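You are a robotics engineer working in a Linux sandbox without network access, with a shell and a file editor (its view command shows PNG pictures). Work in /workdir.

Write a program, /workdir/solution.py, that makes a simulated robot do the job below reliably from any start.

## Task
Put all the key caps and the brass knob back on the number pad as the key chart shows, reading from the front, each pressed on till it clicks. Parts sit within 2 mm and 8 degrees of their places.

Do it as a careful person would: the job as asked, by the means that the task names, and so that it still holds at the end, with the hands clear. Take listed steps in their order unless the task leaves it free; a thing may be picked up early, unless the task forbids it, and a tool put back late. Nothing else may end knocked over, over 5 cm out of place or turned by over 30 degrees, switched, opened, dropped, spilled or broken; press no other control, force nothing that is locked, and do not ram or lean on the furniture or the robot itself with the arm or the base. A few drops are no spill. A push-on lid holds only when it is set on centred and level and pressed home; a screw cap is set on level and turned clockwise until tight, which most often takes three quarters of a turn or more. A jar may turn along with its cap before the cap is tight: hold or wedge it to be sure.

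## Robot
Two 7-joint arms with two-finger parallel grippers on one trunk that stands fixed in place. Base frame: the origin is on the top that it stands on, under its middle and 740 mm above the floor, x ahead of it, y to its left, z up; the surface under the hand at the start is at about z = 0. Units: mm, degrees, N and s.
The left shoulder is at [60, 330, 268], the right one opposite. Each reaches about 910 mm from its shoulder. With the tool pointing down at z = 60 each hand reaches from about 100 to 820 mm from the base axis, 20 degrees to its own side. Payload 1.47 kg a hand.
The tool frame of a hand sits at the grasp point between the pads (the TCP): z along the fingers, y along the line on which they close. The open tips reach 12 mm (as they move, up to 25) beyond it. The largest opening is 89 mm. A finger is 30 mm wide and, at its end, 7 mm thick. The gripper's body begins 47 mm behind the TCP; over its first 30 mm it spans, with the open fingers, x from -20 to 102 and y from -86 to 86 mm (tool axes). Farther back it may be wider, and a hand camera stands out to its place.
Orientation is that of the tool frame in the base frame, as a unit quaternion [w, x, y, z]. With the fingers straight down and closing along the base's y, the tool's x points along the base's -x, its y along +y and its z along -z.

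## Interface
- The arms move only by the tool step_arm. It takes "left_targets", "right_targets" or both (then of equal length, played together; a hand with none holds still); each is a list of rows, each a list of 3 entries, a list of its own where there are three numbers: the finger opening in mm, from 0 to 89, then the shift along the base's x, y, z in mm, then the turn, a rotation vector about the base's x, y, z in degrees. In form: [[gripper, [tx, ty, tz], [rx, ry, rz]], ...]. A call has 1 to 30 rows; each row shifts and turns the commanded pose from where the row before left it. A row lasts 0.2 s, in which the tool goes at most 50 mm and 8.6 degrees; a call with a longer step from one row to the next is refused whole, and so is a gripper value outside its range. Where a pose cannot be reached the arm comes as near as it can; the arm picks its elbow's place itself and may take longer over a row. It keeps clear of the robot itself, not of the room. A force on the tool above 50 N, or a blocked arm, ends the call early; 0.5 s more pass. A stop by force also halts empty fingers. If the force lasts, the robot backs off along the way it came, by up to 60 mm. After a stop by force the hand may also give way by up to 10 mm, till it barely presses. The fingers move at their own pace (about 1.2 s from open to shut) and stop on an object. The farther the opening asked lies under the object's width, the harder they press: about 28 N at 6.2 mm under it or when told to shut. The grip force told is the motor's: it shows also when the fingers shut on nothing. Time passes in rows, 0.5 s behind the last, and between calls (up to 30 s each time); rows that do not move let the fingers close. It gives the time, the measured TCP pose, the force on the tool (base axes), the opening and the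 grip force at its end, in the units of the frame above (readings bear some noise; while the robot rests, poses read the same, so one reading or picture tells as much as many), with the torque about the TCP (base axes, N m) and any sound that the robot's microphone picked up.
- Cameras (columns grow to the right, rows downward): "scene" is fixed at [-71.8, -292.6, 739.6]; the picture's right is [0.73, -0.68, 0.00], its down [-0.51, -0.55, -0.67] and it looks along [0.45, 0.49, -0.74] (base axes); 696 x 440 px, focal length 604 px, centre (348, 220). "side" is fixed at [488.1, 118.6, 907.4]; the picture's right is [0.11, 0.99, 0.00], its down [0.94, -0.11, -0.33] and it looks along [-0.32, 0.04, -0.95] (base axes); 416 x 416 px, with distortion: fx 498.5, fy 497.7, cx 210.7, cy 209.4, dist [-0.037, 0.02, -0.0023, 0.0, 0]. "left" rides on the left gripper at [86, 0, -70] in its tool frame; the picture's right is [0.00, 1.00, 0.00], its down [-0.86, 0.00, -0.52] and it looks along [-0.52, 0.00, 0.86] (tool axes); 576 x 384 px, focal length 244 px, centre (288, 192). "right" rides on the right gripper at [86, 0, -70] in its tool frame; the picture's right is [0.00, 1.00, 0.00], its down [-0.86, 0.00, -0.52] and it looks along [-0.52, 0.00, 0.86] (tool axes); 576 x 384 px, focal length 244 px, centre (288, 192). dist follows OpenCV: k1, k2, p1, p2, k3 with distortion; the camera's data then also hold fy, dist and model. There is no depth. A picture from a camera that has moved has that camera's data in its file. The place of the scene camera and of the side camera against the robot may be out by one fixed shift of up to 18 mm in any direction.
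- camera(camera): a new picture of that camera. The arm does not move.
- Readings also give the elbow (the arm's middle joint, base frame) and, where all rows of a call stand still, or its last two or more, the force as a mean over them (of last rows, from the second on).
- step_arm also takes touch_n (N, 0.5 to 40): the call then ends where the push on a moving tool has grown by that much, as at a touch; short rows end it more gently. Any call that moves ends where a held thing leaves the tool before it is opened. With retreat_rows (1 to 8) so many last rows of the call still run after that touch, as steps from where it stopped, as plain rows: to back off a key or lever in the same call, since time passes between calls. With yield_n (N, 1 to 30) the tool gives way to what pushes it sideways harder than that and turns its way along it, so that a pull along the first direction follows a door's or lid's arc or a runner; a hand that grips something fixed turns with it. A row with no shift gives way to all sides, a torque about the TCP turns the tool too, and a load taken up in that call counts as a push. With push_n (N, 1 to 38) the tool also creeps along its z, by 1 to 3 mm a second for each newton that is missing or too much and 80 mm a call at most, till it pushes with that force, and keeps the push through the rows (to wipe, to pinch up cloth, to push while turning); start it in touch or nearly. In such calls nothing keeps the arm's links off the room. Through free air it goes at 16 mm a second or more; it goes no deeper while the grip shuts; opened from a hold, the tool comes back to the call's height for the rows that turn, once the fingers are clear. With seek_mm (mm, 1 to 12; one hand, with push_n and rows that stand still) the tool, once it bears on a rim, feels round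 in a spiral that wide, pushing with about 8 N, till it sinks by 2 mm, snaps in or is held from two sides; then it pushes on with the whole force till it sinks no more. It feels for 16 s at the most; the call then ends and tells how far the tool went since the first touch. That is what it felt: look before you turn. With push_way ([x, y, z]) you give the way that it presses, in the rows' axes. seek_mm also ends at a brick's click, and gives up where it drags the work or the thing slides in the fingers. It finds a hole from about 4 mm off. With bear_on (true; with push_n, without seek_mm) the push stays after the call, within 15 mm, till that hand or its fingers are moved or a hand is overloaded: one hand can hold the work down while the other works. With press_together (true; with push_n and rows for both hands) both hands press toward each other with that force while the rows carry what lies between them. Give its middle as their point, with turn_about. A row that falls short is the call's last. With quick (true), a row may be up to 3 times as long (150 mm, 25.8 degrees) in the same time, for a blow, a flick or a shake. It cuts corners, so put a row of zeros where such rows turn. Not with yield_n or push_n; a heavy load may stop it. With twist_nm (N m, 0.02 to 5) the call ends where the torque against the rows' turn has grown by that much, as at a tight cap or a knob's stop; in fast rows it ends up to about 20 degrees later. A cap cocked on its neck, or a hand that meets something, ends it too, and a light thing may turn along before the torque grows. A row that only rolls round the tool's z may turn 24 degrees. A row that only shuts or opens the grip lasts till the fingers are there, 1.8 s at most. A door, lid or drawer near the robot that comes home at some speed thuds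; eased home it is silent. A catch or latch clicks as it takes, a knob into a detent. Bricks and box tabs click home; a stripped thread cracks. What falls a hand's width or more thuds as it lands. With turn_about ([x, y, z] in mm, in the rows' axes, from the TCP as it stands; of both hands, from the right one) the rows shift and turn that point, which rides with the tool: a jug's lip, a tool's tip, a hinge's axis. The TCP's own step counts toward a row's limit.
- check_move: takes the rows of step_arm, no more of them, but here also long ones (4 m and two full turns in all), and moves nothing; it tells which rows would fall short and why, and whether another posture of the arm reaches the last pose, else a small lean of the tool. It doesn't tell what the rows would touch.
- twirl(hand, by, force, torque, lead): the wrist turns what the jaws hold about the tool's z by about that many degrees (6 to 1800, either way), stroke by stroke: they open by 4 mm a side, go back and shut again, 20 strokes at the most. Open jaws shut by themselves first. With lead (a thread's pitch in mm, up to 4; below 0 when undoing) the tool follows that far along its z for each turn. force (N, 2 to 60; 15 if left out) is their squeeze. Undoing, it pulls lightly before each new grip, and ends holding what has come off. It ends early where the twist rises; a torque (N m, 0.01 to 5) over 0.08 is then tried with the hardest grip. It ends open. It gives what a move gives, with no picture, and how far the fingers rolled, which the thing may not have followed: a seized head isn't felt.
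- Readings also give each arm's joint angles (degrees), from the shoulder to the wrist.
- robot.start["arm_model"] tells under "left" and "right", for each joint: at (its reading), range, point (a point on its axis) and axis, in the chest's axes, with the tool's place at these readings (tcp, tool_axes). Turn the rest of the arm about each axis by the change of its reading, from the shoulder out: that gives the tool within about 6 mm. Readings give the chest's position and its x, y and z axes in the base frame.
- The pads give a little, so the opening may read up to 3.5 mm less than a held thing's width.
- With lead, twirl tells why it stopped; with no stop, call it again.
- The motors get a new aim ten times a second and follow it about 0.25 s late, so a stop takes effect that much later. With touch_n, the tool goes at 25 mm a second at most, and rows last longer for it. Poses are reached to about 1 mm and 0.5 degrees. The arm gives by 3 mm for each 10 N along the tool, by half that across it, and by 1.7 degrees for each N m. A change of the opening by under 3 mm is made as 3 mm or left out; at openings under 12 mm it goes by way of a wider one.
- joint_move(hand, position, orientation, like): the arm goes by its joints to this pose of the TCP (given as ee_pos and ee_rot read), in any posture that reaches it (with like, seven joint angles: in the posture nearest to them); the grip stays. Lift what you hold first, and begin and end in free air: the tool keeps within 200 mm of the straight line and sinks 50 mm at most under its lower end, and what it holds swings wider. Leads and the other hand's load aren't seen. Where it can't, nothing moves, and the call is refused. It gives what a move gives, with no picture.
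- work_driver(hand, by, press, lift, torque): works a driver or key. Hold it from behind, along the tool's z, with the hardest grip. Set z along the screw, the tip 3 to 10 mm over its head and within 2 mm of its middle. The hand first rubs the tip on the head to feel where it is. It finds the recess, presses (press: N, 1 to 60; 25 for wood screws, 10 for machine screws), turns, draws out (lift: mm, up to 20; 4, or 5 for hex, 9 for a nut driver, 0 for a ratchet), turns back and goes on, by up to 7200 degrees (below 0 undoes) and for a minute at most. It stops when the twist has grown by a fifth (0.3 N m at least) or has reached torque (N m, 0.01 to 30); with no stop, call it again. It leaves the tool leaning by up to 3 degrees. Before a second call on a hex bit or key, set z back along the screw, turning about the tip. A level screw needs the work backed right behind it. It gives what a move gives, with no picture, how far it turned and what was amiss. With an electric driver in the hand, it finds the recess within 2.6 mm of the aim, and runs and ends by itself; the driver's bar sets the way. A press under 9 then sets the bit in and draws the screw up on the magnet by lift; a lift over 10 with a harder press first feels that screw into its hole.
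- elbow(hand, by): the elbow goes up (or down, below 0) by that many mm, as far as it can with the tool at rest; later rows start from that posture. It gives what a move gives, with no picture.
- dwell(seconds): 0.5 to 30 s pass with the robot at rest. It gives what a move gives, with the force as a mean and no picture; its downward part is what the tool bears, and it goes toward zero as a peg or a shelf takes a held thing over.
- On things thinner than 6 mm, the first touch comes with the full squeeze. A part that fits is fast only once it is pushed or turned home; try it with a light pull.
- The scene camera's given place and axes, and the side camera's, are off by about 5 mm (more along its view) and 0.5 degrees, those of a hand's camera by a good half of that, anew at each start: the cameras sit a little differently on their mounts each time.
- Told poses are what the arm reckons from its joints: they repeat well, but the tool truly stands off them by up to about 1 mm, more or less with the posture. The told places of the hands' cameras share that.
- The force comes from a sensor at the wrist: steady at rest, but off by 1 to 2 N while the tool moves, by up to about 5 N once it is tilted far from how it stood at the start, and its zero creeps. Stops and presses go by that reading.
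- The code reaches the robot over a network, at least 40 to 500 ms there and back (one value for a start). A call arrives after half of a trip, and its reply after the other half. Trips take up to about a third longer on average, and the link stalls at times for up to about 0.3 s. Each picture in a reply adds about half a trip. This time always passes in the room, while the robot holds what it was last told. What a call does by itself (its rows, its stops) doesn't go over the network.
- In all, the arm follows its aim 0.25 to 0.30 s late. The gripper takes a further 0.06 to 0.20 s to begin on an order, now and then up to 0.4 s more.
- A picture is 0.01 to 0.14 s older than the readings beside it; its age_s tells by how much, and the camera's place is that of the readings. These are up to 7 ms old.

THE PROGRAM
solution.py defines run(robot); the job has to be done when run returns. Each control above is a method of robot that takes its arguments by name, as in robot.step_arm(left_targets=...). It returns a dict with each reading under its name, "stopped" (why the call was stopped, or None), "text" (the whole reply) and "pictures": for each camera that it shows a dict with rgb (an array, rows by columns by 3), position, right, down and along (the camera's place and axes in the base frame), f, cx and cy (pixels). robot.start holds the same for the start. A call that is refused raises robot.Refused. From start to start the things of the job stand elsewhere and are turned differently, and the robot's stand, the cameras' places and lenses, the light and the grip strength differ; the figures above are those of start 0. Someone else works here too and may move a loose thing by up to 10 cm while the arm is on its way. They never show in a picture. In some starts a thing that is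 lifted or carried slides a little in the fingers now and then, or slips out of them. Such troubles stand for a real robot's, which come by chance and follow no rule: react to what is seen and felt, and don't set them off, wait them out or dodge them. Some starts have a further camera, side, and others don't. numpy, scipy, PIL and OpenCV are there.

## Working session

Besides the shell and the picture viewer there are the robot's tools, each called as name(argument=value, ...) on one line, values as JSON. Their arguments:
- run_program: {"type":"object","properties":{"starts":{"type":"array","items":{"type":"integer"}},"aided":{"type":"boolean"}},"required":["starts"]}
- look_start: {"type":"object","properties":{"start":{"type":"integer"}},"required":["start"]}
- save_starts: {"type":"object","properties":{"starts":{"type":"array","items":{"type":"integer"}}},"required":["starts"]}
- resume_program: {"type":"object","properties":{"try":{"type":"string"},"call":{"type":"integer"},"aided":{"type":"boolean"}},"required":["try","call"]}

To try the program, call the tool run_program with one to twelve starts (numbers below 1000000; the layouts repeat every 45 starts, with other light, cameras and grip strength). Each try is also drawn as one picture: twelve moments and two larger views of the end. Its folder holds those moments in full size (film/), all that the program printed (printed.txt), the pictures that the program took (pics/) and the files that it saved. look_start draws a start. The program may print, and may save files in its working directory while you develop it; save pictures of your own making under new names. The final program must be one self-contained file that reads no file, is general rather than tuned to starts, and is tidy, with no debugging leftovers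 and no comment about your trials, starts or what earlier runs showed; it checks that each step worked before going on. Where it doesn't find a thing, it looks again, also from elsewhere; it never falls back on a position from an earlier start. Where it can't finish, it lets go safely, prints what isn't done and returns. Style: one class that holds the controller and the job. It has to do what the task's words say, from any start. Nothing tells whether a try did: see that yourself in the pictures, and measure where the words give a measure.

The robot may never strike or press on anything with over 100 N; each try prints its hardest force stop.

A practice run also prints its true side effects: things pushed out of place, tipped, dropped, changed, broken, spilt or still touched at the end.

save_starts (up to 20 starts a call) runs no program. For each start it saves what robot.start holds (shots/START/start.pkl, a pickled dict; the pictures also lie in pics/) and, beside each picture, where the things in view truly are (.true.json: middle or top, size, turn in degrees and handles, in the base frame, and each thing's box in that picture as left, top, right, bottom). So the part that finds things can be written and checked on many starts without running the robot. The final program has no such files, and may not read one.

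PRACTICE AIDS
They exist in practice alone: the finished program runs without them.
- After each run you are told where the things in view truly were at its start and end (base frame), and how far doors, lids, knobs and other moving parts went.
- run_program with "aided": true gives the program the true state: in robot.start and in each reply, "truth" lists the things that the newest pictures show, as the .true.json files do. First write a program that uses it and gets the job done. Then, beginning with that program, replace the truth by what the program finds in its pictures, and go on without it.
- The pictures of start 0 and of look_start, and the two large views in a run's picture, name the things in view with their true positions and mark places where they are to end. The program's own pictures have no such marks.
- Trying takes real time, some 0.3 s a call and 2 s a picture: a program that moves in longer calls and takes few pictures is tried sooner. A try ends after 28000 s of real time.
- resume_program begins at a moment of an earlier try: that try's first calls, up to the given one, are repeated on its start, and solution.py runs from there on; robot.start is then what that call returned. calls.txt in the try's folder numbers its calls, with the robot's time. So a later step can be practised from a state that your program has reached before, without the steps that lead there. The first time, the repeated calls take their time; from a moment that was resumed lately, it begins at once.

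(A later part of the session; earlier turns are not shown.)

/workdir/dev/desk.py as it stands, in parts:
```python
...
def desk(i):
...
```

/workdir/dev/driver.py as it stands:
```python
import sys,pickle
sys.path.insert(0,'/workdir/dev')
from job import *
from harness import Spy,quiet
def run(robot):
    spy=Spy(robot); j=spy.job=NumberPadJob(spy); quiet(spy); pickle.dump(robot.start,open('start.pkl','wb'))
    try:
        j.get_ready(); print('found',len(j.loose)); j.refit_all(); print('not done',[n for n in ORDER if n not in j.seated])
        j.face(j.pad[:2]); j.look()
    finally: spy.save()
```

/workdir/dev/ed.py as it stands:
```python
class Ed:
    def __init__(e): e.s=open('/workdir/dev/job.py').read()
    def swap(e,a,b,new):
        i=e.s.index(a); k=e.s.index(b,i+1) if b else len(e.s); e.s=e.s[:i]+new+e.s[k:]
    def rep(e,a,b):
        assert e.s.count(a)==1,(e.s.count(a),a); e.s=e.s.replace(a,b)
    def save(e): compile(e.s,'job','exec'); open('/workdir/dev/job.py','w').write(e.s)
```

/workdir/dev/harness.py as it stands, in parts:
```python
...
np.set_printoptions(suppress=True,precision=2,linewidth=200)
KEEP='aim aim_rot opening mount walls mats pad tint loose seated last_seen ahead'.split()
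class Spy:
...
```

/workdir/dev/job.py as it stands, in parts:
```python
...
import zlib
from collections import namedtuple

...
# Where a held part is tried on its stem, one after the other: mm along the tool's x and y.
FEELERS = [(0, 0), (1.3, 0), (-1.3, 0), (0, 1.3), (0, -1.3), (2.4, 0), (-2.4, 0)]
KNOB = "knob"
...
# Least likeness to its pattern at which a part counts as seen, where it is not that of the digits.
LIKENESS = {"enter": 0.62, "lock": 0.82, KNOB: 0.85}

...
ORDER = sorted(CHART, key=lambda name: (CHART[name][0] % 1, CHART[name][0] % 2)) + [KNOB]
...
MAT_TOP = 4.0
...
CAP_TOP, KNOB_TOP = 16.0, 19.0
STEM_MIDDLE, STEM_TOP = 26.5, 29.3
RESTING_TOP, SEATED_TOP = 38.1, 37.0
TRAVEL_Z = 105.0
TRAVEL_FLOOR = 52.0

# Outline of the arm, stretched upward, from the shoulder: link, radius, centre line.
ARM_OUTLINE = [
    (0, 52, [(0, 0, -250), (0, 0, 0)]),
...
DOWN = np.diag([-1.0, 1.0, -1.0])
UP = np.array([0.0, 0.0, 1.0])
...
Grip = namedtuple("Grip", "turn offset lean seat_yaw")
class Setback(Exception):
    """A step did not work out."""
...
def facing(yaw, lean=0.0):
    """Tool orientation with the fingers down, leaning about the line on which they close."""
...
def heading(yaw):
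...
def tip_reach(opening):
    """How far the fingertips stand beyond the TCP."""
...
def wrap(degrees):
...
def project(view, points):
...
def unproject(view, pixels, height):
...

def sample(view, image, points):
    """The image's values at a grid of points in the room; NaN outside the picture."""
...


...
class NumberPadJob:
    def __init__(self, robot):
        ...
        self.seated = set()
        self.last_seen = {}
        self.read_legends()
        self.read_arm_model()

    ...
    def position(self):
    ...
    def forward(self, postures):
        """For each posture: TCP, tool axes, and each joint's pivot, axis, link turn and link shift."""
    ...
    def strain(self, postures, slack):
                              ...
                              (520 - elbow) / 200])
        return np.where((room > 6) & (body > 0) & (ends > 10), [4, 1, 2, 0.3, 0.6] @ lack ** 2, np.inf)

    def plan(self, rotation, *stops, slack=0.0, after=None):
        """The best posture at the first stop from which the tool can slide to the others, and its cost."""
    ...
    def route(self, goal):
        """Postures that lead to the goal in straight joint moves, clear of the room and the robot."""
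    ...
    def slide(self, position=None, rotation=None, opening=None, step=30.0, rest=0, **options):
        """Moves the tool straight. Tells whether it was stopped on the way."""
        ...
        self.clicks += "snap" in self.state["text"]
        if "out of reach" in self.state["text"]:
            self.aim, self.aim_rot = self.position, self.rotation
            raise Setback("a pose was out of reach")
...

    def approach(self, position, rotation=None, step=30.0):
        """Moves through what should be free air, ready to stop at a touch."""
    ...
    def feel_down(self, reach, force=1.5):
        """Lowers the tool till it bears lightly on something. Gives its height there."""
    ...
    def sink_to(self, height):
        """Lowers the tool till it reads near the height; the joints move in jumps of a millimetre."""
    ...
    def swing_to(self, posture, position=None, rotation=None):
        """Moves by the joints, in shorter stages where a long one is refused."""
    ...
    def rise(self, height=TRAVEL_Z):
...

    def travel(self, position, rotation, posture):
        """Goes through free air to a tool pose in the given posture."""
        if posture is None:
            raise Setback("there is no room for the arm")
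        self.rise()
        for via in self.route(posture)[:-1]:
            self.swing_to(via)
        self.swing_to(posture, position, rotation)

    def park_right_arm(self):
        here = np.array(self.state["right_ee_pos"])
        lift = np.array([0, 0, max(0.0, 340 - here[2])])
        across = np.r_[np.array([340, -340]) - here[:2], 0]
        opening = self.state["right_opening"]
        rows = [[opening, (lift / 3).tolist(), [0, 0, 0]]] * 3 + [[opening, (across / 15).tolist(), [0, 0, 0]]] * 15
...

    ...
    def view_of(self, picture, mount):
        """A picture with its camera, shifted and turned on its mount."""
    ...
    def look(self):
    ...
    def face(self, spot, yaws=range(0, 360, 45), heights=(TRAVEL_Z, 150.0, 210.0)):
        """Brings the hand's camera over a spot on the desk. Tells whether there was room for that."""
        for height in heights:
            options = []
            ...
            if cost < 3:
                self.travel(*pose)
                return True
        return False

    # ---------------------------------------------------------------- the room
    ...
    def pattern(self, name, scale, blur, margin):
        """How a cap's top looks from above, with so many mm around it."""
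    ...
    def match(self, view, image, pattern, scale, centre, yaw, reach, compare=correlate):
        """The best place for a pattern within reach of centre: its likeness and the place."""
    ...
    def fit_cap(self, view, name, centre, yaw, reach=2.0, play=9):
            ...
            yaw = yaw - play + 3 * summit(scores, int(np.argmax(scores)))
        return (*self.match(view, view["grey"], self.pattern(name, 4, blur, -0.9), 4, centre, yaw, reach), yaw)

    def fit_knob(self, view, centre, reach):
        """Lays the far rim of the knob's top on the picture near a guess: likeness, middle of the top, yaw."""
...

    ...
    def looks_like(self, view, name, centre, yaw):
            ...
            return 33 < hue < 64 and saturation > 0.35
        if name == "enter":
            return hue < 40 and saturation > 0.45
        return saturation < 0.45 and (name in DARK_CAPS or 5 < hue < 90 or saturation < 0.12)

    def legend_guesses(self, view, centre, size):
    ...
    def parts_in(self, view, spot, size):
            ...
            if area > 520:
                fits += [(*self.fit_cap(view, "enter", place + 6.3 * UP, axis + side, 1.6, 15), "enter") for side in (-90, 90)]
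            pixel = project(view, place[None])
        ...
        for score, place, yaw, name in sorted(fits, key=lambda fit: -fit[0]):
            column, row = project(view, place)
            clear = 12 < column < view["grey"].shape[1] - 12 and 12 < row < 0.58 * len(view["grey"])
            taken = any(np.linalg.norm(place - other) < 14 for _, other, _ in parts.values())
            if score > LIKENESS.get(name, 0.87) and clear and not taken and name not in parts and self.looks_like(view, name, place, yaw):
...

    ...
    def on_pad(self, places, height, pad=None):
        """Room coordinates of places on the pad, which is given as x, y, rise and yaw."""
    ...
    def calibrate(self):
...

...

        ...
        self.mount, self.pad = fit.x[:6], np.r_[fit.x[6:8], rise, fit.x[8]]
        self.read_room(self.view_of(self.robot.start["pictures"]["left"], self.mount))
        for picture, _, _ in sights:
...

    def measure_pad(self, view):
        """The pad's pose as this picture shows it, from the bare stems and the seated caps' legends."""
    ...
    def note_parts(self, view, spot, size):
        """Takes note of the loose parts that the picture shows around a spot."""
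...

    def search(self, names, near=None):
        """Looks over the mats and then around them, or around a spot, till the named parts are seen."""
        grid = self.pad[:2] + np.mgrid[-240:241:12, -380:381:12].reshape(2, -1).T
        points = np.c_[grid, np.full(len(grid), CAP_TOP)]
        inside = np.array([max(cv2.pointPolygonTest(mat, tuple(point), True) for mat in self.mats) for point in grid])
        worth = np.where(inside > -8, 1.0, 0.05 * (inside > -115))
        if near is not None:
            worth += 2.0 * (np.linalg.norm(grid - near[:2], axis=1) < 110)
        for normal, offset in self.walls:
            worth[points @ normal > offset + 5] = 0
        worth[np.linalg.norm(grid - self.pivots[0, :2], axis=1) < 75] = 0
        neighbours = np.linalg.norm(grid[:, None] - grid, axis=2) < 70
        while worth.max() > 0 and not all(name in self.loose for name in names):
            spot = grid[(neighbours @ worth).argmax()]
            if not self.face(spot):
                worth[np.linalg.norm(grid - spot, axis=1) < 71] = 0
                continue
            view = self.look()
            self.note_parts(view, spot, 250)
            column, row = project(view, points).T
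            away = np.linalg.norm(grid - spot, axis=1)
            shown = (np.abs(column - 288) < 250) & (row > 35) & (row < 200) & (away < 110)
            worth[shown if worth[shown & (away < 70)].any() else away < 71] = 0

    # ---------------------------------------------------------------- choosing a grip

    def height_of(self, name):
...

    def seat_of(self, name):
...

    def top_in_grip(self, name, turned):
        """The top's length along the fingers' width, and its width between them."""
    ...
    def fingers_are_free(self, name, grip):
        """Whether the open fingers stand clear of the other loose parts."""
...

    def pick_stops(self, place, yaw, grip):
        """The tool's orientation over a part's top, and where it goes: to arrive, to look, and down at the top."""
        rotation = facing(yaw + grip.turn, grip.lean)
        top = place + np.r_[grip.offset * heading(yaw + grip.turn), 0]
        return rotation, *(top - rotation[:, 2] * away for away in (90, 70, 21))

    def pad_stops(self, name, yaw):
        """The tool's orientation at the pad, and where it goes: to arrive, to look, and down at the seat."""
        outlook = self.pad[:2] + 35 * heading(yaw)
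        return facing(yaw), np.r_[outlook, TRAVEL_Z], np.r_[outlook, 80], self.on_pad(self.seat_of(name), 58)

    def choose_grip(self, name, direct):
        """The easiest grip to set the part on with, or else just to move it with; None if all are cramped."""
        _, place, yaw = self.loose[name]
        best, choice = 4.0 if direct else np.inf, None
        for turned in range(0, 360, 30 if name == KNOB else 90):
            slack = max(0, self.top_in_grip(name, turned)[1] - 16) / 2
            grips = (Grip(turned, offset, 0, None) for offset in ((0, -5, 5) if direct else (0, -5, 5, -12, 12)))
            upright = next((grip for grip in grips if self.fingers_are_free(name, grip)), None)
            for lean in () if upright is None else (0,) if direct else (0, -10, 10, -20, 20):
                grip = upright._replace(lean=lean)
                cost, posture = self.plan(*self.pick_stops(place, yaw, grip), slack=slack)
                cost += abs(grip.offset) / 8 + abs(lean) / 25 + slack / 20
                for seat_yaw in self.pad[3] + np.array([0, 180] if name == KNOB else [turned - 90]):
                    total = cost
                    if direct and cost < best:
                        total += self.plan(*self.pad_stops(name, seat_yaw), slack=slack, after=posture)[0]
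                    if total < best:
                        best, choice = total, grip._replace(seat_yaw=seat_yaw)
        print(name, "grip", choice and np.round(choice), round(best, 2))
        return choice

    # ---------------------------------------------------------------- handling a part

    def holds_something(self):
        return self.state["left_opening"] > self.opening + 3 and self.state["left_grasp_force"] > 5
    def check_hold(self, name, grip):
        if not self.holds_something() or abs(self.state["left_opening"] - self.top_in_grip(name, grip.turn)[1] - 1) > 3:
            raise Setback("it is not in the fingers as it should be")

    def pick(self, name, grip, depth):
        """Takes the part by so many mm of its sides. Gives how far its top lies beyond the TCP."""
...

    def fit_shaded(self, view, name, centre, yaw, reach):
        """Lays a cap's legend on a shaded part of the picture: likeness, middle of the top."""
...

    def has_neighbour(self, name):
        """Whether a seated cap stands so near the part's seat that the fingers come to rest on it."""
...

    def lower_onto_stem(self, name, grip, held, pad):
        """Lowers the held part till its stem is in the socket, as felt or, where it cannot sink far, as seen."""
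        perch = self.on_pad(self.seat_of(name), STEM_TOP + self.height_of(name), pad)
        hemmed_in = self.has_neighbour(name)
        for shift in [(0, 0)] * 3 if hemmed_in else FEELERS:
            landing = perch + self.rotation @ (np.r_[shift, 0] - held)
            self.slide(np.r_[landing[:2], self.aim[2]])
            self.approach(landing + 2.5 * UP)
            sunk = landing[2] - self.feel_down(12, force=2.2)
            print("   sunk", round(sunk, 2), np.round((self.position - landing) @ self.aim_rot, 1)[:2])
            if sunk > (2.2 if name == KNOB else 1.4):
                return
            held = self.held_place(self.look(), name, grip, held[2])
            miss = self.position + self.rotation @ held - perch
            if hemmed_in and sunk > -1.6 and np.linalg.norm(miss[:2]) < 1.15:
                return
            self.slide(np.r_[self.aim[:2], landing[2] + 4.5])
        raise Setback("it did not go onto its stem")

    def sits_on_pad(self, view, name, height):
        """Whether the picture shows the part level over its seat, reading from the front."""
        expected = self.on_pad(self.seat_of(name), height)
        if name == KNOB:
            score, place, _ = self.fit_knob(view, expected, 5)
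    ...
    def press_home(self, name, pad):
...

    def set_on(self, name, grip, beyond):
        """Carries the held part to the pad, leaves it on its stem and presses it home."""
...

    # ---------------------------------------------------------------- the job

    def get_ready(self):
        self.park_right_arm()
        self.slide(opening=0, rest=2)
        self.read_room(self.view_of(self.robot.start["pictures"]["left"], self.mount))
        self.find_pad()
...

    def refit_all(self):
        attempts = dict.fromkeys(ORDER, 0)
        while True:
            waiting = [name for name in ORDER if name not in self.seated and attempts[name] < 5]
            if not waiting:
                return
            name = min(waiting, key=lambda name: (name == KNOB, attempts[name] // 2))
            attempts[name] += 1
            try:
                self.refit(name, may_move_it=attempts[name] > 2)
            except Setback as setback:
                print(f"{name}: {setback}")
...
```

```bash
cd /workdir/dev; cp job.py job_v2.py; python - <<'E'
from ed import Ed
e=Ed()
e.rep("from collections import namedtuple","from collections import Counter, namedtuple")
e.rep('''FEELERS = [(0, 0), (1.3, 0), (-1.3, 0), (0, 1.3), (0, -1.3), (2.4, 0), (-2.4, 0)]''',
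'''FEELERS = [(0, 0), (1.3, 0), (-1.3, 0), (0, 1.3), (0, -1.3), (2, 1.2), (2, -1.2), (-2, 1.2), (-2, -1.2)]''')
e.rep('''LIKENESS = {"enter": 0.62, "lock": 0.82, KNOB: 0.85}''','''LIKENESS = {"enter": 0.8, "lock": 0.82, KNOB: 0.85}''')
e.rep("STEM_MIDDLE, STEM_TOP = 26.5, 29.3","STEM_MIDDLE, STEM_TOP, SHAFT_TOP = 26.5, 29.3, 30.3")
e.rep("TRAVEL_FLOOR = 52.0\n","TRAVEL_FLOOR = 52.0\n# A part is carried in hops this long, which keeps it slow enough not to fly off if it slips.\nHOP = 35.0\n")
e.rep("(room > 6) & (body > 0) & (ends > 10)","(room > 6) & (body > 4) & (ends > 10)")
e.rep('''        if "out of reach" in self.state["text"]:
''','''        short = np.linalg.norm(position - self.position) > 5 + np.linalg.norm(self.state["left_wrist_force"]) / 2
        if "out of reach" in self.state["text"] or short and not self.state["stopped"]:
''')
e.swap("    def travel(self","    def park_right_arm",'''    def travel(self, position, rotation, posture):
        """Goes through free air to a tool pose in the given posture."""
        if posture is None:
            raise Setback("there is no room for the arm")
        self.rise()
        stages = [self.joints]
        for via in self.route(posture):
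            length = np.linalg.norm(np.diff(self.forward(np.linspace(stages[-1], via, 20))[0], axis=0), axis=1).sum()
            stages.extend(np.linspace(stages[-1], via, 2 + int(length // HOP) * self.holds_something())[1:])
        for stage in stages[1:-1]:
            self.swing_to(stage)
        self.swing_to(posture, position, rotation)

''')
e.rep('''        return (*self.match(view, view["grey"], self.pattern(name, 4, blur, -0.9), 4, centre, yaw, reach), yaw)
''','''        if name == "enter":
            return (*self.fit_shaded(view, name, centre, yaw, reach), yaw)
        return (*self.match(view, view["grey"], self.pattern(name, 4, blur, -0.9), 4, centre, yaw, reach), yaw)
''')
i=e.s.index("    def fit_shaded"); k=e.s.index("    def has_neighbour"); fs=e.s[i:k]; e.s=e.s[:i]+e.s[k:]
e.rep("    def fit_knob(self",fs+"    def fit_knob(self")
e.rep("axis + side, 1.6, 15)","axis + side, 2.8, 15)")
e.rep('''            column, row = project(view, place)
            clear = 12 < column < view["grey"].shape[1] - 12 and 12 < row < 0.58 * len(view["grey"])
''','''            clear = in_sight(view, place, 12)
''')
e.rep("def sample(view",'''def in_sight(view, points, margin):
    """Whether points show in the picture, so many pixels clear of its edge and of the shut fingers."""
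    column, row = project(view, points).T
    aside = np.abs(column - view["centre"][0])
    return (aside < view["centre"][0] - margin) & (row > margin) & (row < np.clip(200 + 0.7 * aside, 234, 285) - margin)


def sample(view''')
e.swap("    def search(self","    # ---------------------------------------------------------------- choosing",'''    def search(self, names, near=None):
        """Looks over the mats till the named parts are seen; given a spot, around it first and beyond the mats last."""
        grid = self.pad[:2] + np.mgrid[-240:241:12, -380:381:12].reshape(2, -1).T
        points = np.c_[grid, np.full(len(grid), CAP_TOP)]
        inside = np.array([max(cv2.pointPolygonTest(mat, tuple(point), True) for mat in self.mats) for point in grid])
        worth = 1.0 * (inside > -12)
        if near is not None:
            worth += 0.05 * (inside > -115) + 4.0 * (np.linalg.norm(grid - near[:2], axis=1) < 110)
        for normal, offset in self.walls:
            worth[points @ normal > offset + 5] = 0
        worth[np.linalg.norm(grid - self.pivots[0, :2], axis=1) < 75] = 0
        nearness = np.maximum(0, 1 - np.sum((grid[:, None] - grid) ** 2, 2) / 90 ** 2)
        for _ in range(30):
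            if worth.max() == 0 or all(name in self.loose for name in names):
                return
            spot = grid[(nearness @ worth).argmax()]
            away = np.linalg.norm(grid - spot, axis=1)
            shown = away < 0
            if self.face(spot):
                view = self.look()
                self.note_parts(view, spot, 250)
                shown = in_sight(view, points, 36) & (away < 110)
            worth[shown if worth[shown].any() else away < 90] = 0

''')
e.swap("    def pick_stops","    def pad_stops",'''    def pick_stops(self, place, yaw, grip):
        """The tool's orientation over a part's top, and where it goes: to arrive, to look, and down at the top."""
        rotation = facing(yaw + grip.turn, grip.lean)
        return rotation, *(place - rotation @ (grip.offset, 0, away) for away in (90, 70, 17))

''')
e.rep("self.on_pad(self.seat_of(name), 58)","self.on_pad(self.seat_of(name), 55)")
e.swap("    def choose_grip","    # ---------------------------------------------------------------- handling",'''    def choose_grip(self, name, direct):
        """The easiest grip to set the part on with, or else just to move it with; None if all are cramped."""
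        _, place, yaw = self.loose[name]
        best, choice = 4.0 if direct else np.inf, None
        for turned in range(0, 360, 30 if name == KNOB else 90):
            slack = max(0, self.top_in_grip(name, turned)[1] - 16) / 2
            for lean in (0,) if direct else (0, -10, 10, -20, 20, 30):
                offsets = -np.sign(lean) * np.array([7, 11]) if lean else (0, -5, 5) if direct else (0, -5, 5, -12, 12)
                grips = (Grip(turned, offset, lean, None) for offset in offsets)
                grip = next((grip for grip in grips if self.fingers_are_free(name, grip)), None)
                if grip is None:
                    continue
                cost, posture = self.plan(*self.pick_stops(place, yaw, grip), slack=slack)
                cost += abs(grip.offset) / 16 + abs(lean) / 40 + slack / 20 + self.failures[name, turned, lean]
                for seat_yaw in self.pad[3] + np.array([0, 180] if name == KNOB else [turned - 90]):
                    total = cost
                    if direct and cost < best:
                        total += self.plan(*self.pad_stops(name, seat_yaw), slack=slack, after=posture)[0]
                    if total < best:
                        best, choice = total, grip._replace(seat_yaw=seat_yaw if direct else None)
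        print(name, "grip", choice and choice[:3], round(best, 2))
        return choice

''')
e.rep('''self.top_in_grip(name, grip.turn)[1] - 1) > 3:''','''self.top_in_grip(name, grip.turn)[1] - 1.5) > 3:''')
e.swap("    def pick(self","    def has_neighbour",'''    def grasp(self, name, grip):
        """Looks at the part again, feels for its top and grips it. Gives where the top is, in the tool's axes."""
        _, expected, expected_yaw = self.loose.pop(name)
        length, width = self.top_in_grip(name, grip.turn)
        rotation, above, outlook, low = self.pick_stops(expected, expected_yaw, grip)
        self.travel(above, rotation, self.plan(rotation, above, outlook, low)[1])
        self.slide(outlook, opening=0)
        view = self.look()
        self.note_parts(view, expected[:2], 70)
        if name not in self.loose:
            raise Setback("it is no longer where it was seen")
        _, place, yaw = self.loose[name]
        if np.linalg.norm(place - expected) > 8 or abs(wrap(yaw - expected_yaw)) > 15 or not self.fingers_are_free(name, grip):
            raise Setback("it does not lie as it was seen")
        del self.loose[name]
        rotation = facing(yaw + grip.turn, grip.lean)
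        slope, overhang = np.radians(abs(grip.lean)), 15 - abs(grip.offset)
        edge = min(length / 2 * np.tan(slope), overhang * np.sin(slope))
        touch = place - rotation @ (grip.offset, 0, tip_reach(0)) + edge * UP
        self.approach(touch + 3.5 * UP, rotation)
        top = place[2] + self.feel_down(10.5) - touch[2]
        place = unproject(view, project(view, place[None]), top)[0]
        level = place - rotation @ (grip.offset, 0, tip_reach(width))
        self.slide(np.r_[level[:2], self.aim[2] + 4.5])
        self.slide(opening=width + 10, rest=1)
        self.sink_to(level[2] - min(self.height_of(name) - 5, self.height_of(name) - 2.2 - overhang * np.sin(slope)))
        self.slide(opening=width - 6, rest=2)
        print("   top", round(top, 2), "depth", round(level[2] - self.position[2], 2), "opening", self.state["left_opening"], np.round((place - self.position) @ self.rotation, 1))
        self.check_hold(name, grip)
        return (place - self.position) @ self.rotation

    def sight_held(self, view, name, grip, held):
        """Where the middle of the held part's top shows, in the tool's axes, if it is as deep in the fingers as before."""
        axes = self.rotation @ DOWN
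        local = dict(view, position=(view["position"] - self.position - self.rotation @ held) @ axes, axes=view["axes"] @ axes)
        if name == KNOB:
            score, shift, _ = self.fit_knob(local, np.zeros(3), 7)
        else:
            score, shift = self.fit_shaded(local, name, np.zeros(3), -grip.turn, 7)
        print("   held", round(score, 2), np.round(DOWN @ shift, 1)[:2])
        if score < LIKENESS.get(name, 0.87) - 0.15 or abs(shift[1]) > 3:
            raise Setback("it has shifted in the fingers")
        return held + DOWN @ shift

    def follow_held(self, view, name, grip, held):
        """Where the held part is now. If it shows well away from where it was, it has slid along the fingers."""
        seen = self.sight_held(view, name, grip, held)
        camera = (view["position"] - self.position) @ self.rotation
        slid = camera + (seen - camera) * (held[0] - camera[0]) / (seen[0] - camera[0])
        return slid if slid[2] - held[2] > 0.9 else seen

''')
e.swap("    def lower_onto_stem","    def sits_on_pad",'''    def lower_onto_stem(self, name, grip, held, pad):
        """Lowers the held part till its stem is felt in the socket or, where the fingers cannot follow, till it is over it."""
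        perch = self.on_pad(self.seat_of(name), (SHAFT_TOP if name == KNOB else STEM_TOP) + self.height_of(name), pad)
        hemmed_in = name != KNOB and self.has_neighbour(name)
        force, enough = (6.0, 2.6) if name == KNOB else (2.2, 1.4)
        for shift in [(0, 0)] * 4 if hemmed_in else FEELERS:
            landing = perch + self.rotation @ (np.r_[shift, 0] - held)
            hover = max(landing[2], hemmed_in * (SEATED_TOP + tip_reach(self.state["left_opening"]))) + 2.5
            self.slide(np.r_[landing[:2], self.aim[2]])
            self.slide(np.r_[landing[:2], hover + 2.5], touch_n=4)
            self.feel_down(15, force)
            print("   sunk", np.round(self.position + self.rotation @ held - perch, 1), round(self.position[2], 1))
            if (self.position + self.rotation @ held - perch)[2] < -enough:
                return
            held = self.follow_held(self.look(), name, grip, held)
            miss = self.position + self.rotation @ held - perch
            on_neighbours = hemmed_in and self.position[2] < hover - 0.9
            if miss[2] < -enough or on_neighbours and np.linalg.norm(miss[:2]) < 1.0:
                return
            self.slide(np.r_[self.aim[:2], self.position[2] + 6])
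        raise Setback("it did not go onto its stem")

''')
e.swap("    def set_on(self","    # ---------------------------------------------------------------- the job",'''    def set_on(self, name, grip, held):
        """Carries the gripped part to the pad, leaves it on its stem and presses it home."""
        held = self.sight_held(self.look(), name, grip, held)
        rotation, above, outlook, low = self.pad_stops(name, grip.seat_yaw)
        self.travel(above, rotation, self.plan(rotation, above, outlook, low)[1])
        self.slide(outlook)
        self.check_hold(name, grip)
        view = self.look()
        pad = self.measure_pad(view)
        self.pad[[0, 1, 3]] = pad[[0, 1, 3]]
        pad[2] = self.pad[2]
        self.clicks = 0
        self.lower_onto_stem(name, grip, self.follow_held(view, name, grip, held), pad)
        self.slide(opening=self.state["left_opening"] + 6, rest=2)
        self.rise(76)
        self.slide(self.aim + np.r_[25 * heading(grip.seat_yaw), 0], opening=0, rest=2)
        if not self.sits_on_pad(self.look(), name, RESTING_TOP):
            raise Setback("it did not stay on its stem")
        self.press_home(name, pad)
        self.seated.add(name)

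    def let_go(self):
        """Lowers the held part till it bears on something, and leaves it there."""
        self.feel_down(self.aim[2] - 15)
        self.slide(opening=self.state["left_opening"] + 10, rest=2)
        self.rise()

    def put_down(self, name, grip):
        """Sets the held part down on a clear, easily reached spot of a mat, square to the pad."""
        spots = self.pad[:2] + np.mgrid[-96:97:12, -240:241:12].reshape(2, -1).T
        spots = spots[[max(cv2.pointPolygonTest(mat, tuple(spot), True) for mat in self.mats) > 24 for spot in spots]]
        room = np.min([np.linalg.norm(spots - place[:2], axis=1) for _, place, _ in self.loose.values()]
                      + [np.full(len(spots), 50)], 0)
        spots = spots[np.argsort(np.linalg.norm(spots - self.pad[:2] + (0, 20), axis=1) - 10 * room)]
        for spot in spots[:24:3]:
            place = np.r_[spot, MAT_TOP + self.height_of(name)]
            ways = [(yaw, self.pick_stops(place, yaw, grip)) for yaw in self.pad[3] + np.arange(0, 360, 90)]
            (cost, posture), yaw, (rotation, above, _, low) = min(
                ((self.plan(*stops), yaw, stops) for yaw, stops in ways), key=lambda way: way[0][0])
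            if cost > 3:
                continue
            self.travel(above, rotation, posture)
            if not self.slide(low + 9 * UP, touch_n=4):
                self.let_go()
                self.loose[name] = 0.0, place, 0.0 if name == KNOB else yaw
                return
        raise Setback("there is no clear spot to set it down")

    def refit(self, name, may_move_it):
        """One attempt at a part. Tells whether another is worth making now."""
        self.search([name], self.last_seen.get(name, self.pad))
        if name not in self.loose:
            print(f"{name}: not found")
            return False
        grip = self.choose_grip(name, direct=True) or may_move_it and self.choose_grip(name, direct=False)
        if not grip:
            return False
        self.last_seen[name] = self.loose[name][1]
        try:
            held = self.grasp(name, grip)
            if grip.seat_yaw is not None:
                self.set_on(name, grip, held)
        except Setback as setback:
            print(f"{name}: {setback}")
            self.failures[name, grip.turn, grip.lean] += 1
        try:
            if self.holds_something():
                self.put_down(name, grip)
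        finally:
            self.last_seen[name] = self.position
            if self.holds_something():
                self.let_go()
        return True

''')
e.swap("    def refit_all",None,'''    def refit_all(self):
        """Goes over the parts several times. Those that are hard to get at wait till the others are out of the way."""
        for lap in range(4):
            for name in ORDER:
                for _ in range(4):
                    try:
                        if name in self.seated or not self.refit(name, may_move_it=lap > 0):
                            break
                    except Setback as setback:
                        print(f"{name}: {setback}")
''')
e.rep('''        """Brings the hand's camera over a spot on the desk. Tells whether there was room for that."""
''','''        """Brings the empty hand's camera over a spot on the desk. Tells whether there was room for that."""
''')
e.rep('''                self.travel(*pose)
                return True''','''                self.travel(*pose)
                if self.opening:
                    self.slide(opening=0, rest=2)
                return True''')
e.rep('''        self.slide(opening=0, rest=2)
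        self.read_room''','''        self.read_room''')
e.save()
E
cd /workdir; cp dev/driver.py solution.py
```

```text
(no output)
```

run_program(starts=[2,5,35,55,57], aided=true)

```text
start 2: the program crashed; ended at 90 s after 46 calls; force stops 0; side effects: none; picture: runs/027_start2/film.png
truly, at the start (base frame, mm): brass knob middle [234.0, 212.0, 12.0], turned 96.0 degrees; lock key cap middle [210.0, 642.0, 10.0], turned -85.0 degrees; divide key cap middle [295.0, 264.0, 10.0], turned -90.0 degrees; times key cap middle [285.0, 614.0, 10.0], turned -75.0 degrees; minus key cap middle [361.0, 271.0, 10.0], turned -79.0 degrees; seven key cap middle [300.0, 218.0, 10.0], turned -174.0 degrees; eight key cap middle [365.0, 225.0, 10.0], turned 6.0 degrees; nine key cap middle [285.0, 681.0, 10.0], turned 154.0 degrees; plus key cap middle [146.0, 625.0, 10.0], turned -75.0 degrees; four key cap middle [158.0, 581.0, 10.0], turned -69.0 degrees; five key cap middle [229.0, 257.0, 10.0], turned -74.0 degrees; six key cap middle [233.0, 611.0, 10.0], turned -123.0 degrees; one key cap middle [290.0, 310.0, 10.0], turned -76.0 degrees; two key cap middle [297.0, 569.0, 10.0], turned -83.0 degrees; three key cap middle [356.0, 317.0, 10.0], turned -96.0 degrees; enter key cap middle [225.0, 303.0, 10.0], turned -84.0 degrees
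truly, at the end (base frame, mm): brass knob middle [234.0, 212.0, 12.0], turned 96.0 degrees; lock key cap middle [210.0, 642.0, 10.0], turned -85.0 degrees; divide key cap middle [295.0, 264.0, 10.0], turned -90.0 degrees; times key cap middle [285.0, 614.0, 10.0], turned -75.0 degrees; minus key cap middle [361.0, 271.0, 10.0], turned -79.0 degrees; seven key cap middle [300.0, 218.0, 10.0], turned -174.0 degrees; eight key cap middle [365.0, 225.0, 10.0], turned 6.0 degrees; nine key cap middle [285.0, 681.0, 10.0], turned 154.0 degrees; plus key cap middle [146.0, 625.0, 10.0], turned -75.0 degrees; four key cap middle [158.0, 581.0, 10.0], turned -69.0 degrees; five key cap middle [229.0, 257.0, 10.0], turned -74.0 degrees; six key cap middle [233.0, 611.0, 10.0], turned -123.0 degrees; one key cap middle [290.0, 310.0, 10.0], turned -76.0 degrees; two key cap middle [297.0, 569.0, 10.0], turned -83.0 degrees; three key cap middle [356.0, 317.0, 10.0], turned -96.0 degrees; enter key cap middle [225.0, 303.0, 10.0], turned -84.0 degrees
[34] calib [ -0.08  -0.89   1.41   0.04  -0.22  -0.02 268.62 409.3    6.05] [0.44 0.34 0.54 0.34] 0.31 [17, 16, 17, 17, 17, 17, 17, 17]
found 18
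min room 27 calls 46 t 89.7
Traceback (most recent call last):
  File "solution.py", line 8, in run
    j.get_ready(); print('found',len(j.loose)); j.refit_all(); print('not done',[n for n in ORDER if n not in j.seated])
                                                ~~~~~~~~~~~^^
  File "/workdir/dev/job.py", line 1090, in refit_all
    if name in self.seated or not self.refit(name, may_move_it=lap > 0):
                                  ~~~~~~~~~~^^^^^^^^^^^^^^^^^^^^^^^^^^^
  File "/workdir/dev/job.py", line 1055, in refit
    grip = self.choose_grip(name, direct=True) or may_move_it and self.choose_grip(name, direct=False)
           ~~~~~~~~~~~~~~~~^^^^^^^^^^^^^^^^^^^
  File "/workdir/dev/job.py", line 879, in choose_grip
    cost += abs(grip.offset) / 16 + abs(lean) / 40 + slack / 20 + self.failures[name, turned, lean]
                                                                  ^^^^^^^^^^^^^
AttributeError: 'NumberPadJob' object has no attribute 'failures'

start 5: the program crashed; ended at 88 s after 42 calls; force stops 0; side effects: none; picture: runs/027_start5/film.png
truly, at the start (base frame, mm): brass knob middle [264.0, -14.0, 12.0], turned 94.0 degrees; lock key cap middle [244.0, 384.0, 10.0], turned -83.0 degrees; divide key cap middle [327.0, 37.0, 10.0], turned -92.0 degrees; times key cap middle [321.0, 360.0, 10.0], turned -73.0 degrees; minus key cap middle [393.0, 42.0, 10.0], turned -81.0 degrees; seven key cap middle [330.0, -9.0, 10.0], turned -176.0 degrees; eight key cap middle [396.0, -4.0, 10.0], turned 4.0 degrees; nine key cap middle [308.0, 404.0, 10.0], turned 17.0 degrees; plus key cap middle [181.0, 365.0, 10.0], turned -73.0 degrees; four key cap middle [195.0, 321.0, 10.0], turned -67.0 degrees; five key cap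 middle [269.0, 39.0, 10.0], turned 131.0 degrees; six key cap middle [258.0, 340.0, 10.0], turned -61.0 degrees; one key cap middle [323.0, 83.0, 10.0], turned -78.0 degrees; two key cap middle [319.0, 297.0, 10.0], turned -155.0 degrees; three key cap middle [389.0, 88.0, 10.0], turned -98.0 degrees; enter key cap middle [247.0, 82.0, 10.0], turned 59.0 degrees
truly, at the end (base frame, mm): brass knob middle [264.0, -14.0, 12.0], turned 94.0 degrees; lock key cap middle [244.0, 384.0, 10.0], turned -83.0 degrees; divide key cap middle [327.0, 37.0, 10.0], turned -92.0 degrees; times key cap middle [321.0, 360.0, 10.0], turned -73.0 degrees; minus key cap middle [393.0, 42.0, 10.0], turned -81.0 degrees; seven key cap middle [330.0, -9.0, 10.0], turned -176.0 degrees; eight key cap middle [396.0, -4.0, 10.0], turned 4.0 degrees; nine key cap middle [308.0, 404.0, 10.0], turned 17.0 degrees; plus key cap middle [181.0, 365.0, 10.0], turned -73.0 degrees; four key cap middle [195.0, 321.0, 10.0], turned -67.0 degrees; five key cap middle [269.0, 39.0, 10.0], turned 131.0 degrees; six key cap middle [258.0, 340.0, 10.0], turned -61.0 degrees; one key cap middle [323.0, 83.0, 10.0], turned -78.0 degrees; two key cap middle [319.0, 297.0, 10.0], turned -155.0 degrees; three key cap middle [389.0, 88.0, 10.0], turned -98.0 degrees; enter key cap middle [247.0, 82.0, 10.0], turned 59.0 degrees
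[32] calib [  0.21   0.84   1.25  -0.08  -0.03  -0.04 303.84 182.71   4.01] [0.14 0.34 0.34 0.34] 0.23 [17, 16, 17, 17, 17, 17, 17, 17]
found 18
min room 82 calls 42 t 88.0
Traceback (most recent call last):
  File "solution.py", line 8, in run
    j.get_ready(); print('found',len(j.loose)); j.refit_all(); print('not done',[n for n in ORDER if n not in j.seated])
                                                ~~~~~~~~~~~^^
  File "/workdir/dev/job.py", line 1090, in refit_all
    if name in self.seated or not self.refit(name, may_move_it=lap > 0):
                                  ~~~~~~~~~~^^^^^^^^^^^^^^^^^^^^^^^^^^^
  File "/workdir/dev/job.py", line 1055, in refit
    grip = self.choose_grip(name, direct=True) or may_move_it and self.choose_grip(name, direct=False)
           ~~~~~~~~~~~~~~~~^^^^^^^^^^^^^^^^^^^
  File "/workdir/dev/job.py", line 879, in choose_grip
    cost += abs(grip.offset) / 16 + abs(lean) / 40 + slack / 20 + self.failures[name, turned, lean]
                                                                  ^^^^^^^^^^^^^
AttributeError: 'NumberPadJob' object has no attribute 'failures'

start 35: the program crashed; ended at 124 s after 58 calls; force stops 0; side effects: none; picture: runs/027_start35/film.png
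truly, at the start (base frame, mm): brass knob middle [262.0, 4.0, 12.0], turned 88.0 degrees; lock key cap middle [242.0, 404.0, 10.0], turned -85.0 degrees; divide key cap middle [329.0, 48.0, 10.0], turned -98.0 degrees; times key cap middle [319.0, 389.0, 10.0], turned -96.0 degrees; minus key cap middle [405.0, 57.0, 10.0], turned -20.0 degrees; seven key cap middle [328.0, 2.0, 10.0], turned 178.0 degrees; eight key cap middle [394.0, 0.0, 10.0], turned -2.0 degrees; nine key cap middle [306.0, 422.0, 10.0], turned 15.0 degrees; plus key cap middle [178.0, 387.0, 10.0], turned -75.0 degrees; four key cap middle [190.0, 343.0, 10.0], turned -69.0 degrees; five key cap middle [263.0, 50.0, 10.0], turned -82.0 degrees; six key cap middle [254.0, 360.0, 10.0], turned -63.0 degrees; one key cap middle [331.0, 94.0, 10.0], turned -84.0 degrees; two key cap middle [350.0, 320.0, 10.0], turned -123.0 degrees; three key cap middle [397.0, 92.0, 10.0], turned -104.0 degrees; enter key cap middle [265.0, 96.0, 10.0], turned -92.0 degrees
truly, at the end (base frame, mm): brass knob middle [262.0, 4.0, 12.0], turned 88.0 degrees; lock key cap middle [242.0, 404.0, 10.0], turned -85.0 degrees; divide key cap middle [329.0, 48.0, 10.0], turned -98.0 degrees; times key cap middle [319.0, 389.0, 10.0], turned -96.0 degrees; minus key cap middle [405.0, 57.0, 10.0], turned -20.0 degrees; seven key cap middle [328.0, 2.0, 10.0], turned 178.0 degrees; eight key cap middle [394.0, 0.0, 10.0], turned -2.0 degrees; nine key cap middle [306.0, 422.0, 10.0], turned 15.0 degrees; plus key cap middle [178.0, 387.0, 10.0], turned -75.0 degrees; four key cap middle [190.0, 343.0, 10.0], turned -69.0 degrees; five key cap middle [263.0, 50.0, 10.0], turned -82.0 degrees; six key cap middle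 [254.0, 360.0, 10.0], turned -63.0 degrees; one key cap middle [331.0, 94.0, 10.0], turned -84.0 degrees; two key cap middle [350.0, 320.0, 10.0], turned -123.0 degrees; three key cap middle [397.0, 92.0, 10.0], turned -104.0 degrees; enter key cap middle [265.0, 96.0, 10.0], turned -92.0 degrees
[32] calib [ -0.66  -1.51   2.93   0.1   -0.01  -0.03 322.34 195.09  -2.2 ] [ 0.34 -0.06  0.34  0.14] 0.26 [17, 16, 17, 17, 17, 17, 17, 17]
found 17
min room 17 calls 58 t 123.9
Traceback (most recent call last):
  File "solution.py", line 8, in run
    j.get_ready(); print('found',len(j.loose)); j.refit_all(); print('not done',[n for n in ORDER if n not in j.seated])
                                                ~~~~~~~~~~~^^
  File "/workdir/dev/job.py", line 1090, in refit_all
    if name in self.seated or not self.refit(name, may_move_it=lap > 0):
                                  ~~~~~~~~~~^^^^^^^^^^^^^^^^^^^^^^^^^^^
  File "/workdir/dev/job.py", line 1055, in refit
    grip = self.choose_grip(name, direct=True) or may_move_it and self.choose_grip(name, direct=False)
           ~~~~~~~~~~~~~~~~^^^^^^^^^^^^^^^^^^^
  File "/workdir/dev/job.py", line 879, in choose_grip
    cost += abs(grip.offset) / 16 + abs(lean) / 40 + slack / 20 + self.failures[name, turned, lean]
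                                                                  ^^^^^^^^^^^^^
AttributeError: 'NumberPadJob' object has no attribute 'failures'

start 55: the program crashed; ended at 124 s after 54 calls; force stops 0; side effects: none; picture: runs/027_start55/film.png
truly, at the start (base frame, mm): brass knob middle [271.0, -19.0, 12.0], turned 86.0 degrees; lock key cap middle [298.0, 393.0, 10.0], turned -107.0 degrees; divide key cap middle [340.0, 23.0, 10.0], turned -100.0 degrees; times key cap middle [358.0, 339.0, 10.0], turned -97.0 degrees; minus key cap middle [406.0, 19.0, 10.0], turned -89.0 degrees; seven key cap middle [330.0, -35.0, 10.0], turned 69.0 degrees; eight key cap middle [417.0, -33.0, 10.0], turned -132.0 degrees; nine key cap middle [364.0, 385.0, 10.0], turned -7.0 degrees; plus key cap middle [250.0, 399.0, 10.0], turned 151.0 degrees; four key cap middle [227.0, 356.0, 10.0], turned -91.0 degrees; five key cap middle [287.0, 25.0, 10.0], turned -83.0 degrees; six key cap middle [292.0, 347.0, 10.0], turned -85.0 degrees; one key cap middle [343.0, 69.0, 10.0], turned -86.0 degrees; two key cap middle [352.0, 293.0, 10.0], turned -105.0 degrees; three key cap middle [409.0, 65.0, 10.0], turned -106.0 degrees; enter key cap middle [277.0, 73.0, 10.0], turned -94.0 degrees
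truly, at the end (base frame, mm): brass knob middle [271.0, -19.0, 12.0], turned 86.0 degrees; lock key cap middle [298.0, 393.0, 10.0], turned -107.0 degrees; divide key cap middle [340.0, 23.0, 10.0], turned -100.0 degrees; times key cap middle [358.0, 339.0, 10.0], turned -97.0 degrees; minus key cap middle [406.0, 19.0, 10.0], turned -89.0 degrees; seven key cap middle [330.0, -35.0, 10.0], turned 69.0 degrees; eight key cap middle [417.0, -33.0, 10.0], turned -132.0 degrees; nine key cap middle [364.0, 385.0, 10.0], turned -7.0 degrees; plus key cap middle [250.0, 399.0, 10.0], turned 151.0 degrees; four key cap middle [227.0, 356.0, 10.0], turned -91.0 degrees; five key cap middle [287.0, 25.0, 10.0], turned -83.0 degrees; six key cap middle [292.0, 347.0, 10.0], turned -85.0 degrees; one key cap middle [343.0, 69.0, 10.0], turned -86.0 degrees; two key cap middle [352.0, 293.0, 10.0], turned -105.0 degrees; three key cap middle [409.0, 65.0, 10.0], turned -106.0 degrees; enter key cap middle [277.0, 73.0, 10.0], turned -94.0 degrees
[32] calib [  0.26  -3.29   2.     0.22   0.12  -0.12 337.4  169.77  -3.85] [0.14 0.24 0.34 0.24] 0.27 [17, 16, 17, 17, 17, 17, 17, 17]
found 18
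min room 12 calls 54 t 123.2
Traceback (most recent call last):
  File "solution.py", line 8, in run
    j.get_ready(); print('found',len(j.loose)); j.refit_all(); print('not done',[n for n in ORDER if n not in j.seated])
                                                ~~~~~~~~~~~^^
  File "/workdir/dev/job.py", line 1090, in refit_all
    if name in self.seated or not self.refit(name, may_move_it=lap > 0):
                                  ~~~~~~~~~~^^^^^^^^^^^^^^^^^^^^^^^^^^^
  File "/workdir/dev/job.py", line 1055, in refit
    grip = self.choose_grip(name, direct=True) or may_move_it and self.choose_grip(name, direct=False)
           ~~~~~~~~~~~~~~~~^^^^^^^^^^^^^^^^^^^
  File "/workdir/dev/job.py", line 879, in choose_grip
    cost += abs(grip.offset) / 16 + abs(lean) / 40 + slack / 20 + self.failures[name, turned, lean]
                                                                  ^^^^^^^^^^^^^
AttributeError: 'NumberPadJob' object has no attribute 'failures'

start 57: the program crashed; ended at 89 s after 45 calls; force stops 0; side effects: none; picture: runs/027_start57/film.png
truly, at the start (base frame, mm): brass knob middle [236.0, 59.0, 12.0], turned 93.0 degrees; lock key cap middle [250.0, 456.0, 10.0], turned -89.0 degrees; divide key cap middle [300.0, 109.0, 10.0], turned -93.0 degrees; times key cap middle [324.0, 423.0, 10.0], turned -79.0 degrees; minus key cap middle [366.0, 112.0, 10.0], turned -82.0 degrees; seven key cap middle [291.0, 48.0, 10.0], turned -30.0 degrees; eight key cap middle [368.0, 66.0, 10.0], turned 3.0 degrees; nine key cap middle [318.0, 459.0, 10.0], turned 81.0 degrees; plus key cap middle [186.0, 443.0, 10.0], turned -79.0 degrees; four key cap middle [194.0, 398.0, 10.0], turned -73.0 degrees; five key cap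 middle [234.0, 105.0, 10.0], turned -77.0 degrees; six key cap middle [259.0, 410.0, 10.0], turned -67.0 degrees; one key cap middle [297.0, 155.0, 10.0], turned -79.0 degrees; two key cap middle [333.0, 378.0, 10.0], turned -87.0 degrees; three key cap middle [363.0, 158.0, 10.0], turned -99.0 degrees; enter key cap middle [232.0, 151.0, 10.0], turned -87.0 degrees
truly, at the end (base frame, mm): brass knob middle [236.0, 59.0, 12.0], turned 93.0 degrees; lock key cap middle [250.0, 456.0, 10.0], turned -89.0 degrees; divide key cap middle [300.0, 109.0, 10.0], turned -93.0 degrees; times key cap middle [324.0, 423.0, 10.0], turned -79.0 degrees; minus key cap middle [366.0, 112.0, 10.0], turned -82.0 degrees; seven key cap middle [291.0, 48.0, 10.0], turned -30.0 degrees; eight key cap middle [368.0, 66.0, 10.0], turned 3.0 degrees; nine key cap middle [318.0, 459.0, 10.0], turned 81.0 degrees; plus key cap middle [186.0, 443.0, 10.0], turned -79.0 degrees; four key cap middle [194.0, 398.0, 10.0], turned -73.0 degrees; five key cap middle [234.0, 105.0, 10.0], turned -77.0 degrees; six key cap middle [259.0, 410.0, 10.0], turned -67.0 degrees; one key cap middle [297.0, 155.0, 10.0], turned -79.0 degrees; two key cap middle [333.0, 378.0, 10.0], turned -87.0 degrees; three key cap middle [363.0, 158.0, 10.0], turned -99.0 degrees; enter key cap middle [232.0, 151.0, 10.0], turned -87.0 degrees
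[33] calib [ -1.57   0.49   0.8    0.04  -0.12   0.01 280.34 254.85   2.76] [0.54 0.44 0.34 0.44] 0.3 [17, 16, 17, 17, 17, 17, 17, 17]
found 18
min room 37 calls 45 t 88.7
Traceback (most recent call last):
  File "solution.py", line 8, in run
    j.get_ready(); print('found',len(j.loose)); j.refit_all(); print('not done',[n for n in ORDER if n not in j.seated])
                                                ~~~~~~~~~~~^^
  File "/workdir/dev/job.py", line 1090, in refit_all
    if name in self.seated or not self.refit(name, may_move_it=lap > 0):
                                  ~~~~~~~~~~^^^^^^^^^^^^^^^^^^^^^^^^^^^
  File "/workdir/dev/job.py", line 1055, in refit
    grip = self.choose_grip(name, direct=True) or may_move_it and self.choose_grip(name, direct=False)
           ~~~~~~~~~~~~~~~~^^^^^^^^^^^^^^^^^^^
  File "/workdir/dev/job.py", line 879, in choose_grip
    cost += abs(grip.offset) / 16 + abs(lean) / 40 + slack / 20 + self.failures[name, turned, lean]
                                                                  ^^^^^^^^^^^^^
AttributeError: 'NumberPadJob' object has no attribute 'failures'
```

```bash
cd /workdir/dev; python - <<'E'
from ed import Ed
e=Ed(); e.rep("        self.last_seen = {}\n","        self.last_seen = {}\n        self.failures = Counter()\n"); e.save()
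s=open('harness.py').read(); open('harness.py','w').write(s.replace("last_seen ahead'","last_seen ahead failures'"))
E
cat > lint.py <<'E'
import ast,sys,builtins,symtable
f=sys.argv[1] if len(sys.argv)>1 else '/workdir/dev/job.py'; src=open(f).read(); t=ast.parse(src)
defs={n.name:n for c in t.body if isinstance(c,ast.ClassDef) for n in c.body if isinstance(n,ast.FunctionDef)}
A=[n for n in ast.walk(t) if isinstance(n,ast.Attribute) and isinstance(n.value,ast.Name) and n.value.id=='self']
st={n.attr for n in A if isinstance(n.ctx,ast.Store)}; ld={n.attr for n in A if isinstance(n.ctx,ast.Load)}
print('undefined attrs',ld-st-set(defs),'unused',(st|set(defs))-ld-{'__init__'})
top=symtable.symtable(src,f,'exec'); G={s.get_name() for s in top.get_symbols() if s.is_assigned() or s.is_imported() or s.is_namespace()}; used=set()
def walk(s):
    for y in s.get_symbols():
        if y.is_referenced() and (y.is_global() or s is top): used.add(y.get_name())
        if s.get_type()=='function' and y.is_local() and not y.is_referenced() and y.get_name() not in('_','self','.0') and not any(y.get_name() in c.get_identifiers() for c in s.get_children()): print('unused local',s.get_name(),y.get_name())
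    for c in s.get_children(): walk(c)
walk(top); print('undefined',used-G-set(dir(builtins)),'unused',G-used)
F={n.name:n for n in t.body if isinstance(n,ast.FunctionDef)}
for n in ast.walk(t):
    if isinstance(n,ast.Call) and not any(isinstance(a,ast.Starred) for a in n.args):
        d,o=(defs.get(n.func.attr),1) if isinstance(n.func,ast.Attribute) and getattr(n.func.value,'id','')=='self' else (F.get(getattr(n.func,'id','')),0)
        if d and not d.args.vararg:
            k=len(d.args.args)-o
            if len(n.args)>k or len(n.args)+len(n.keywords)<k-len(d.args.defaults): print('args',n.lineno,d.name)
print('lines',src.count('\n'),'long',[i+1 for i,l in enumerate(src.split('\n')) if len(l)>125])
E
python lint.py; cat > t_srch.py <<'E'
from t_det import *
for run in sys.argv[1:]:
    i,j,S=load(run); T=truth(i%45); print(run)
    for k,s in enumerate(S):
        if s['tag'].startswith('grasp'): break
        if not s['tag'].startswith('search'): continue
        v=j.view_of(s['pic'],j.mount); c=np.array(s['pic']['position']); a=np.array(s['pic']['along']); spot=c[:2]+58*a[:2]/np.linalg.norm(a[:2])
        f=j.note_parts(v,spot,250); o=[]
        for n,(sc,p,y) in f.items():
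            t=T.get('brass knob' if n=='knob' else n+' key cap'); bad=t and (np.linalg.norm(p[:2]-t['centre'][:2])>4 or n!='knob' and abs(wrap(y-t['yaw']))>12)
            o.append(f'{n[:3]}{int(sc*100)}'+(f'!{p[:2].astype(int)}' if bad else ''))
        print(' ',k,spot.astype(int),int(c[2]),*o)
    print(set(ORDER)-set(j.loose))
E
python t_srch.py 027_start35 027_start55
```

```text
undefined attrs set() unused {'get_ready', 'refit_all'}
unused local correlate_shaded rows
unused local correlate_shaded columns
unused local read_arm_model link
unused local read_arm_model radius
unused local postures_for bearing
unused local fit_cap rim
unused local fit_shaded row
unused local fit_shaded column
unused local parts_in axis
unused local red_spots count
unused local misfit pad
unused local measure_pad column
unused local fingers_are_free width
unused local fingers_are_free middle
unused local put_down grip
undefined set() unused {'SKIRT', 'PITCH', 'NumberPadJob', 'yaw_of'}
lines 1094 long [660, 663, 670, 751, 760, 911, 926, 933, 957, 985, 994]
027_start35
  9 [287 366] 174 loc98 tim98 six97 nin97 dot97 fou97 zer95
  10 [322  52] 175 sev98 eig98 one97 div97 fiv96 ent95
  11 [179 355] 174 fou98 tim98 loc97 zer96 six95 plu91
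  12 [251   6] 175 kno99 sev98 fiv97 eig89![282 -45]
  13 [419  78] 174 one97 min91 eig90![363 170]
  14 [347 319] 174 dot97 two96 eig91![347 225] tim89
  15 [201 282] 174 plu98 fou94 eig91![280 181]
  16 [405 -17] 175 div98 eig97 sev96 fiv94 loc84![293 -40]
  17 [226 127] 174 fiv96 ent94 eig93![282 193] nin91![283 223] thr87![291 172] six87![292 212]
  18 [249 439] 174 plu98 loc98 nin97 fou97 six96 eig88![200 306]
  19 [213 -17] 174 kno99 fiv97 ent95
{'three'}
027_start55
  9 [278 341] 174 tim98 plu98 fou97 loc97 dot96 nin96 two96 six96 zer94
  10 [326  30] 174 min99 eig97 one96 fiv96 div96 ent92
  11 [421  53] 175 min98 eig97 one97
  12 [265 -17] 174 kno99 fiv97 one95 ent90 zer87
  13 [361 294] 175 tim98 loc97 two97 six97 dot96 nin95
  14 [386 378] 174 tim98 dot97 two97 nin97 six96
  15 [253 415] 219 plu98 loc97 fou97 zer95 six95 nin95 dot94
  16 [241 282] 174 fou97 zer97 tim97 loc96 six96 dot96 two93
  17 [372 -42] 174 kno99 eig98 min98 sev97 fiv95 loc82![386 -70]
{'three'}
```

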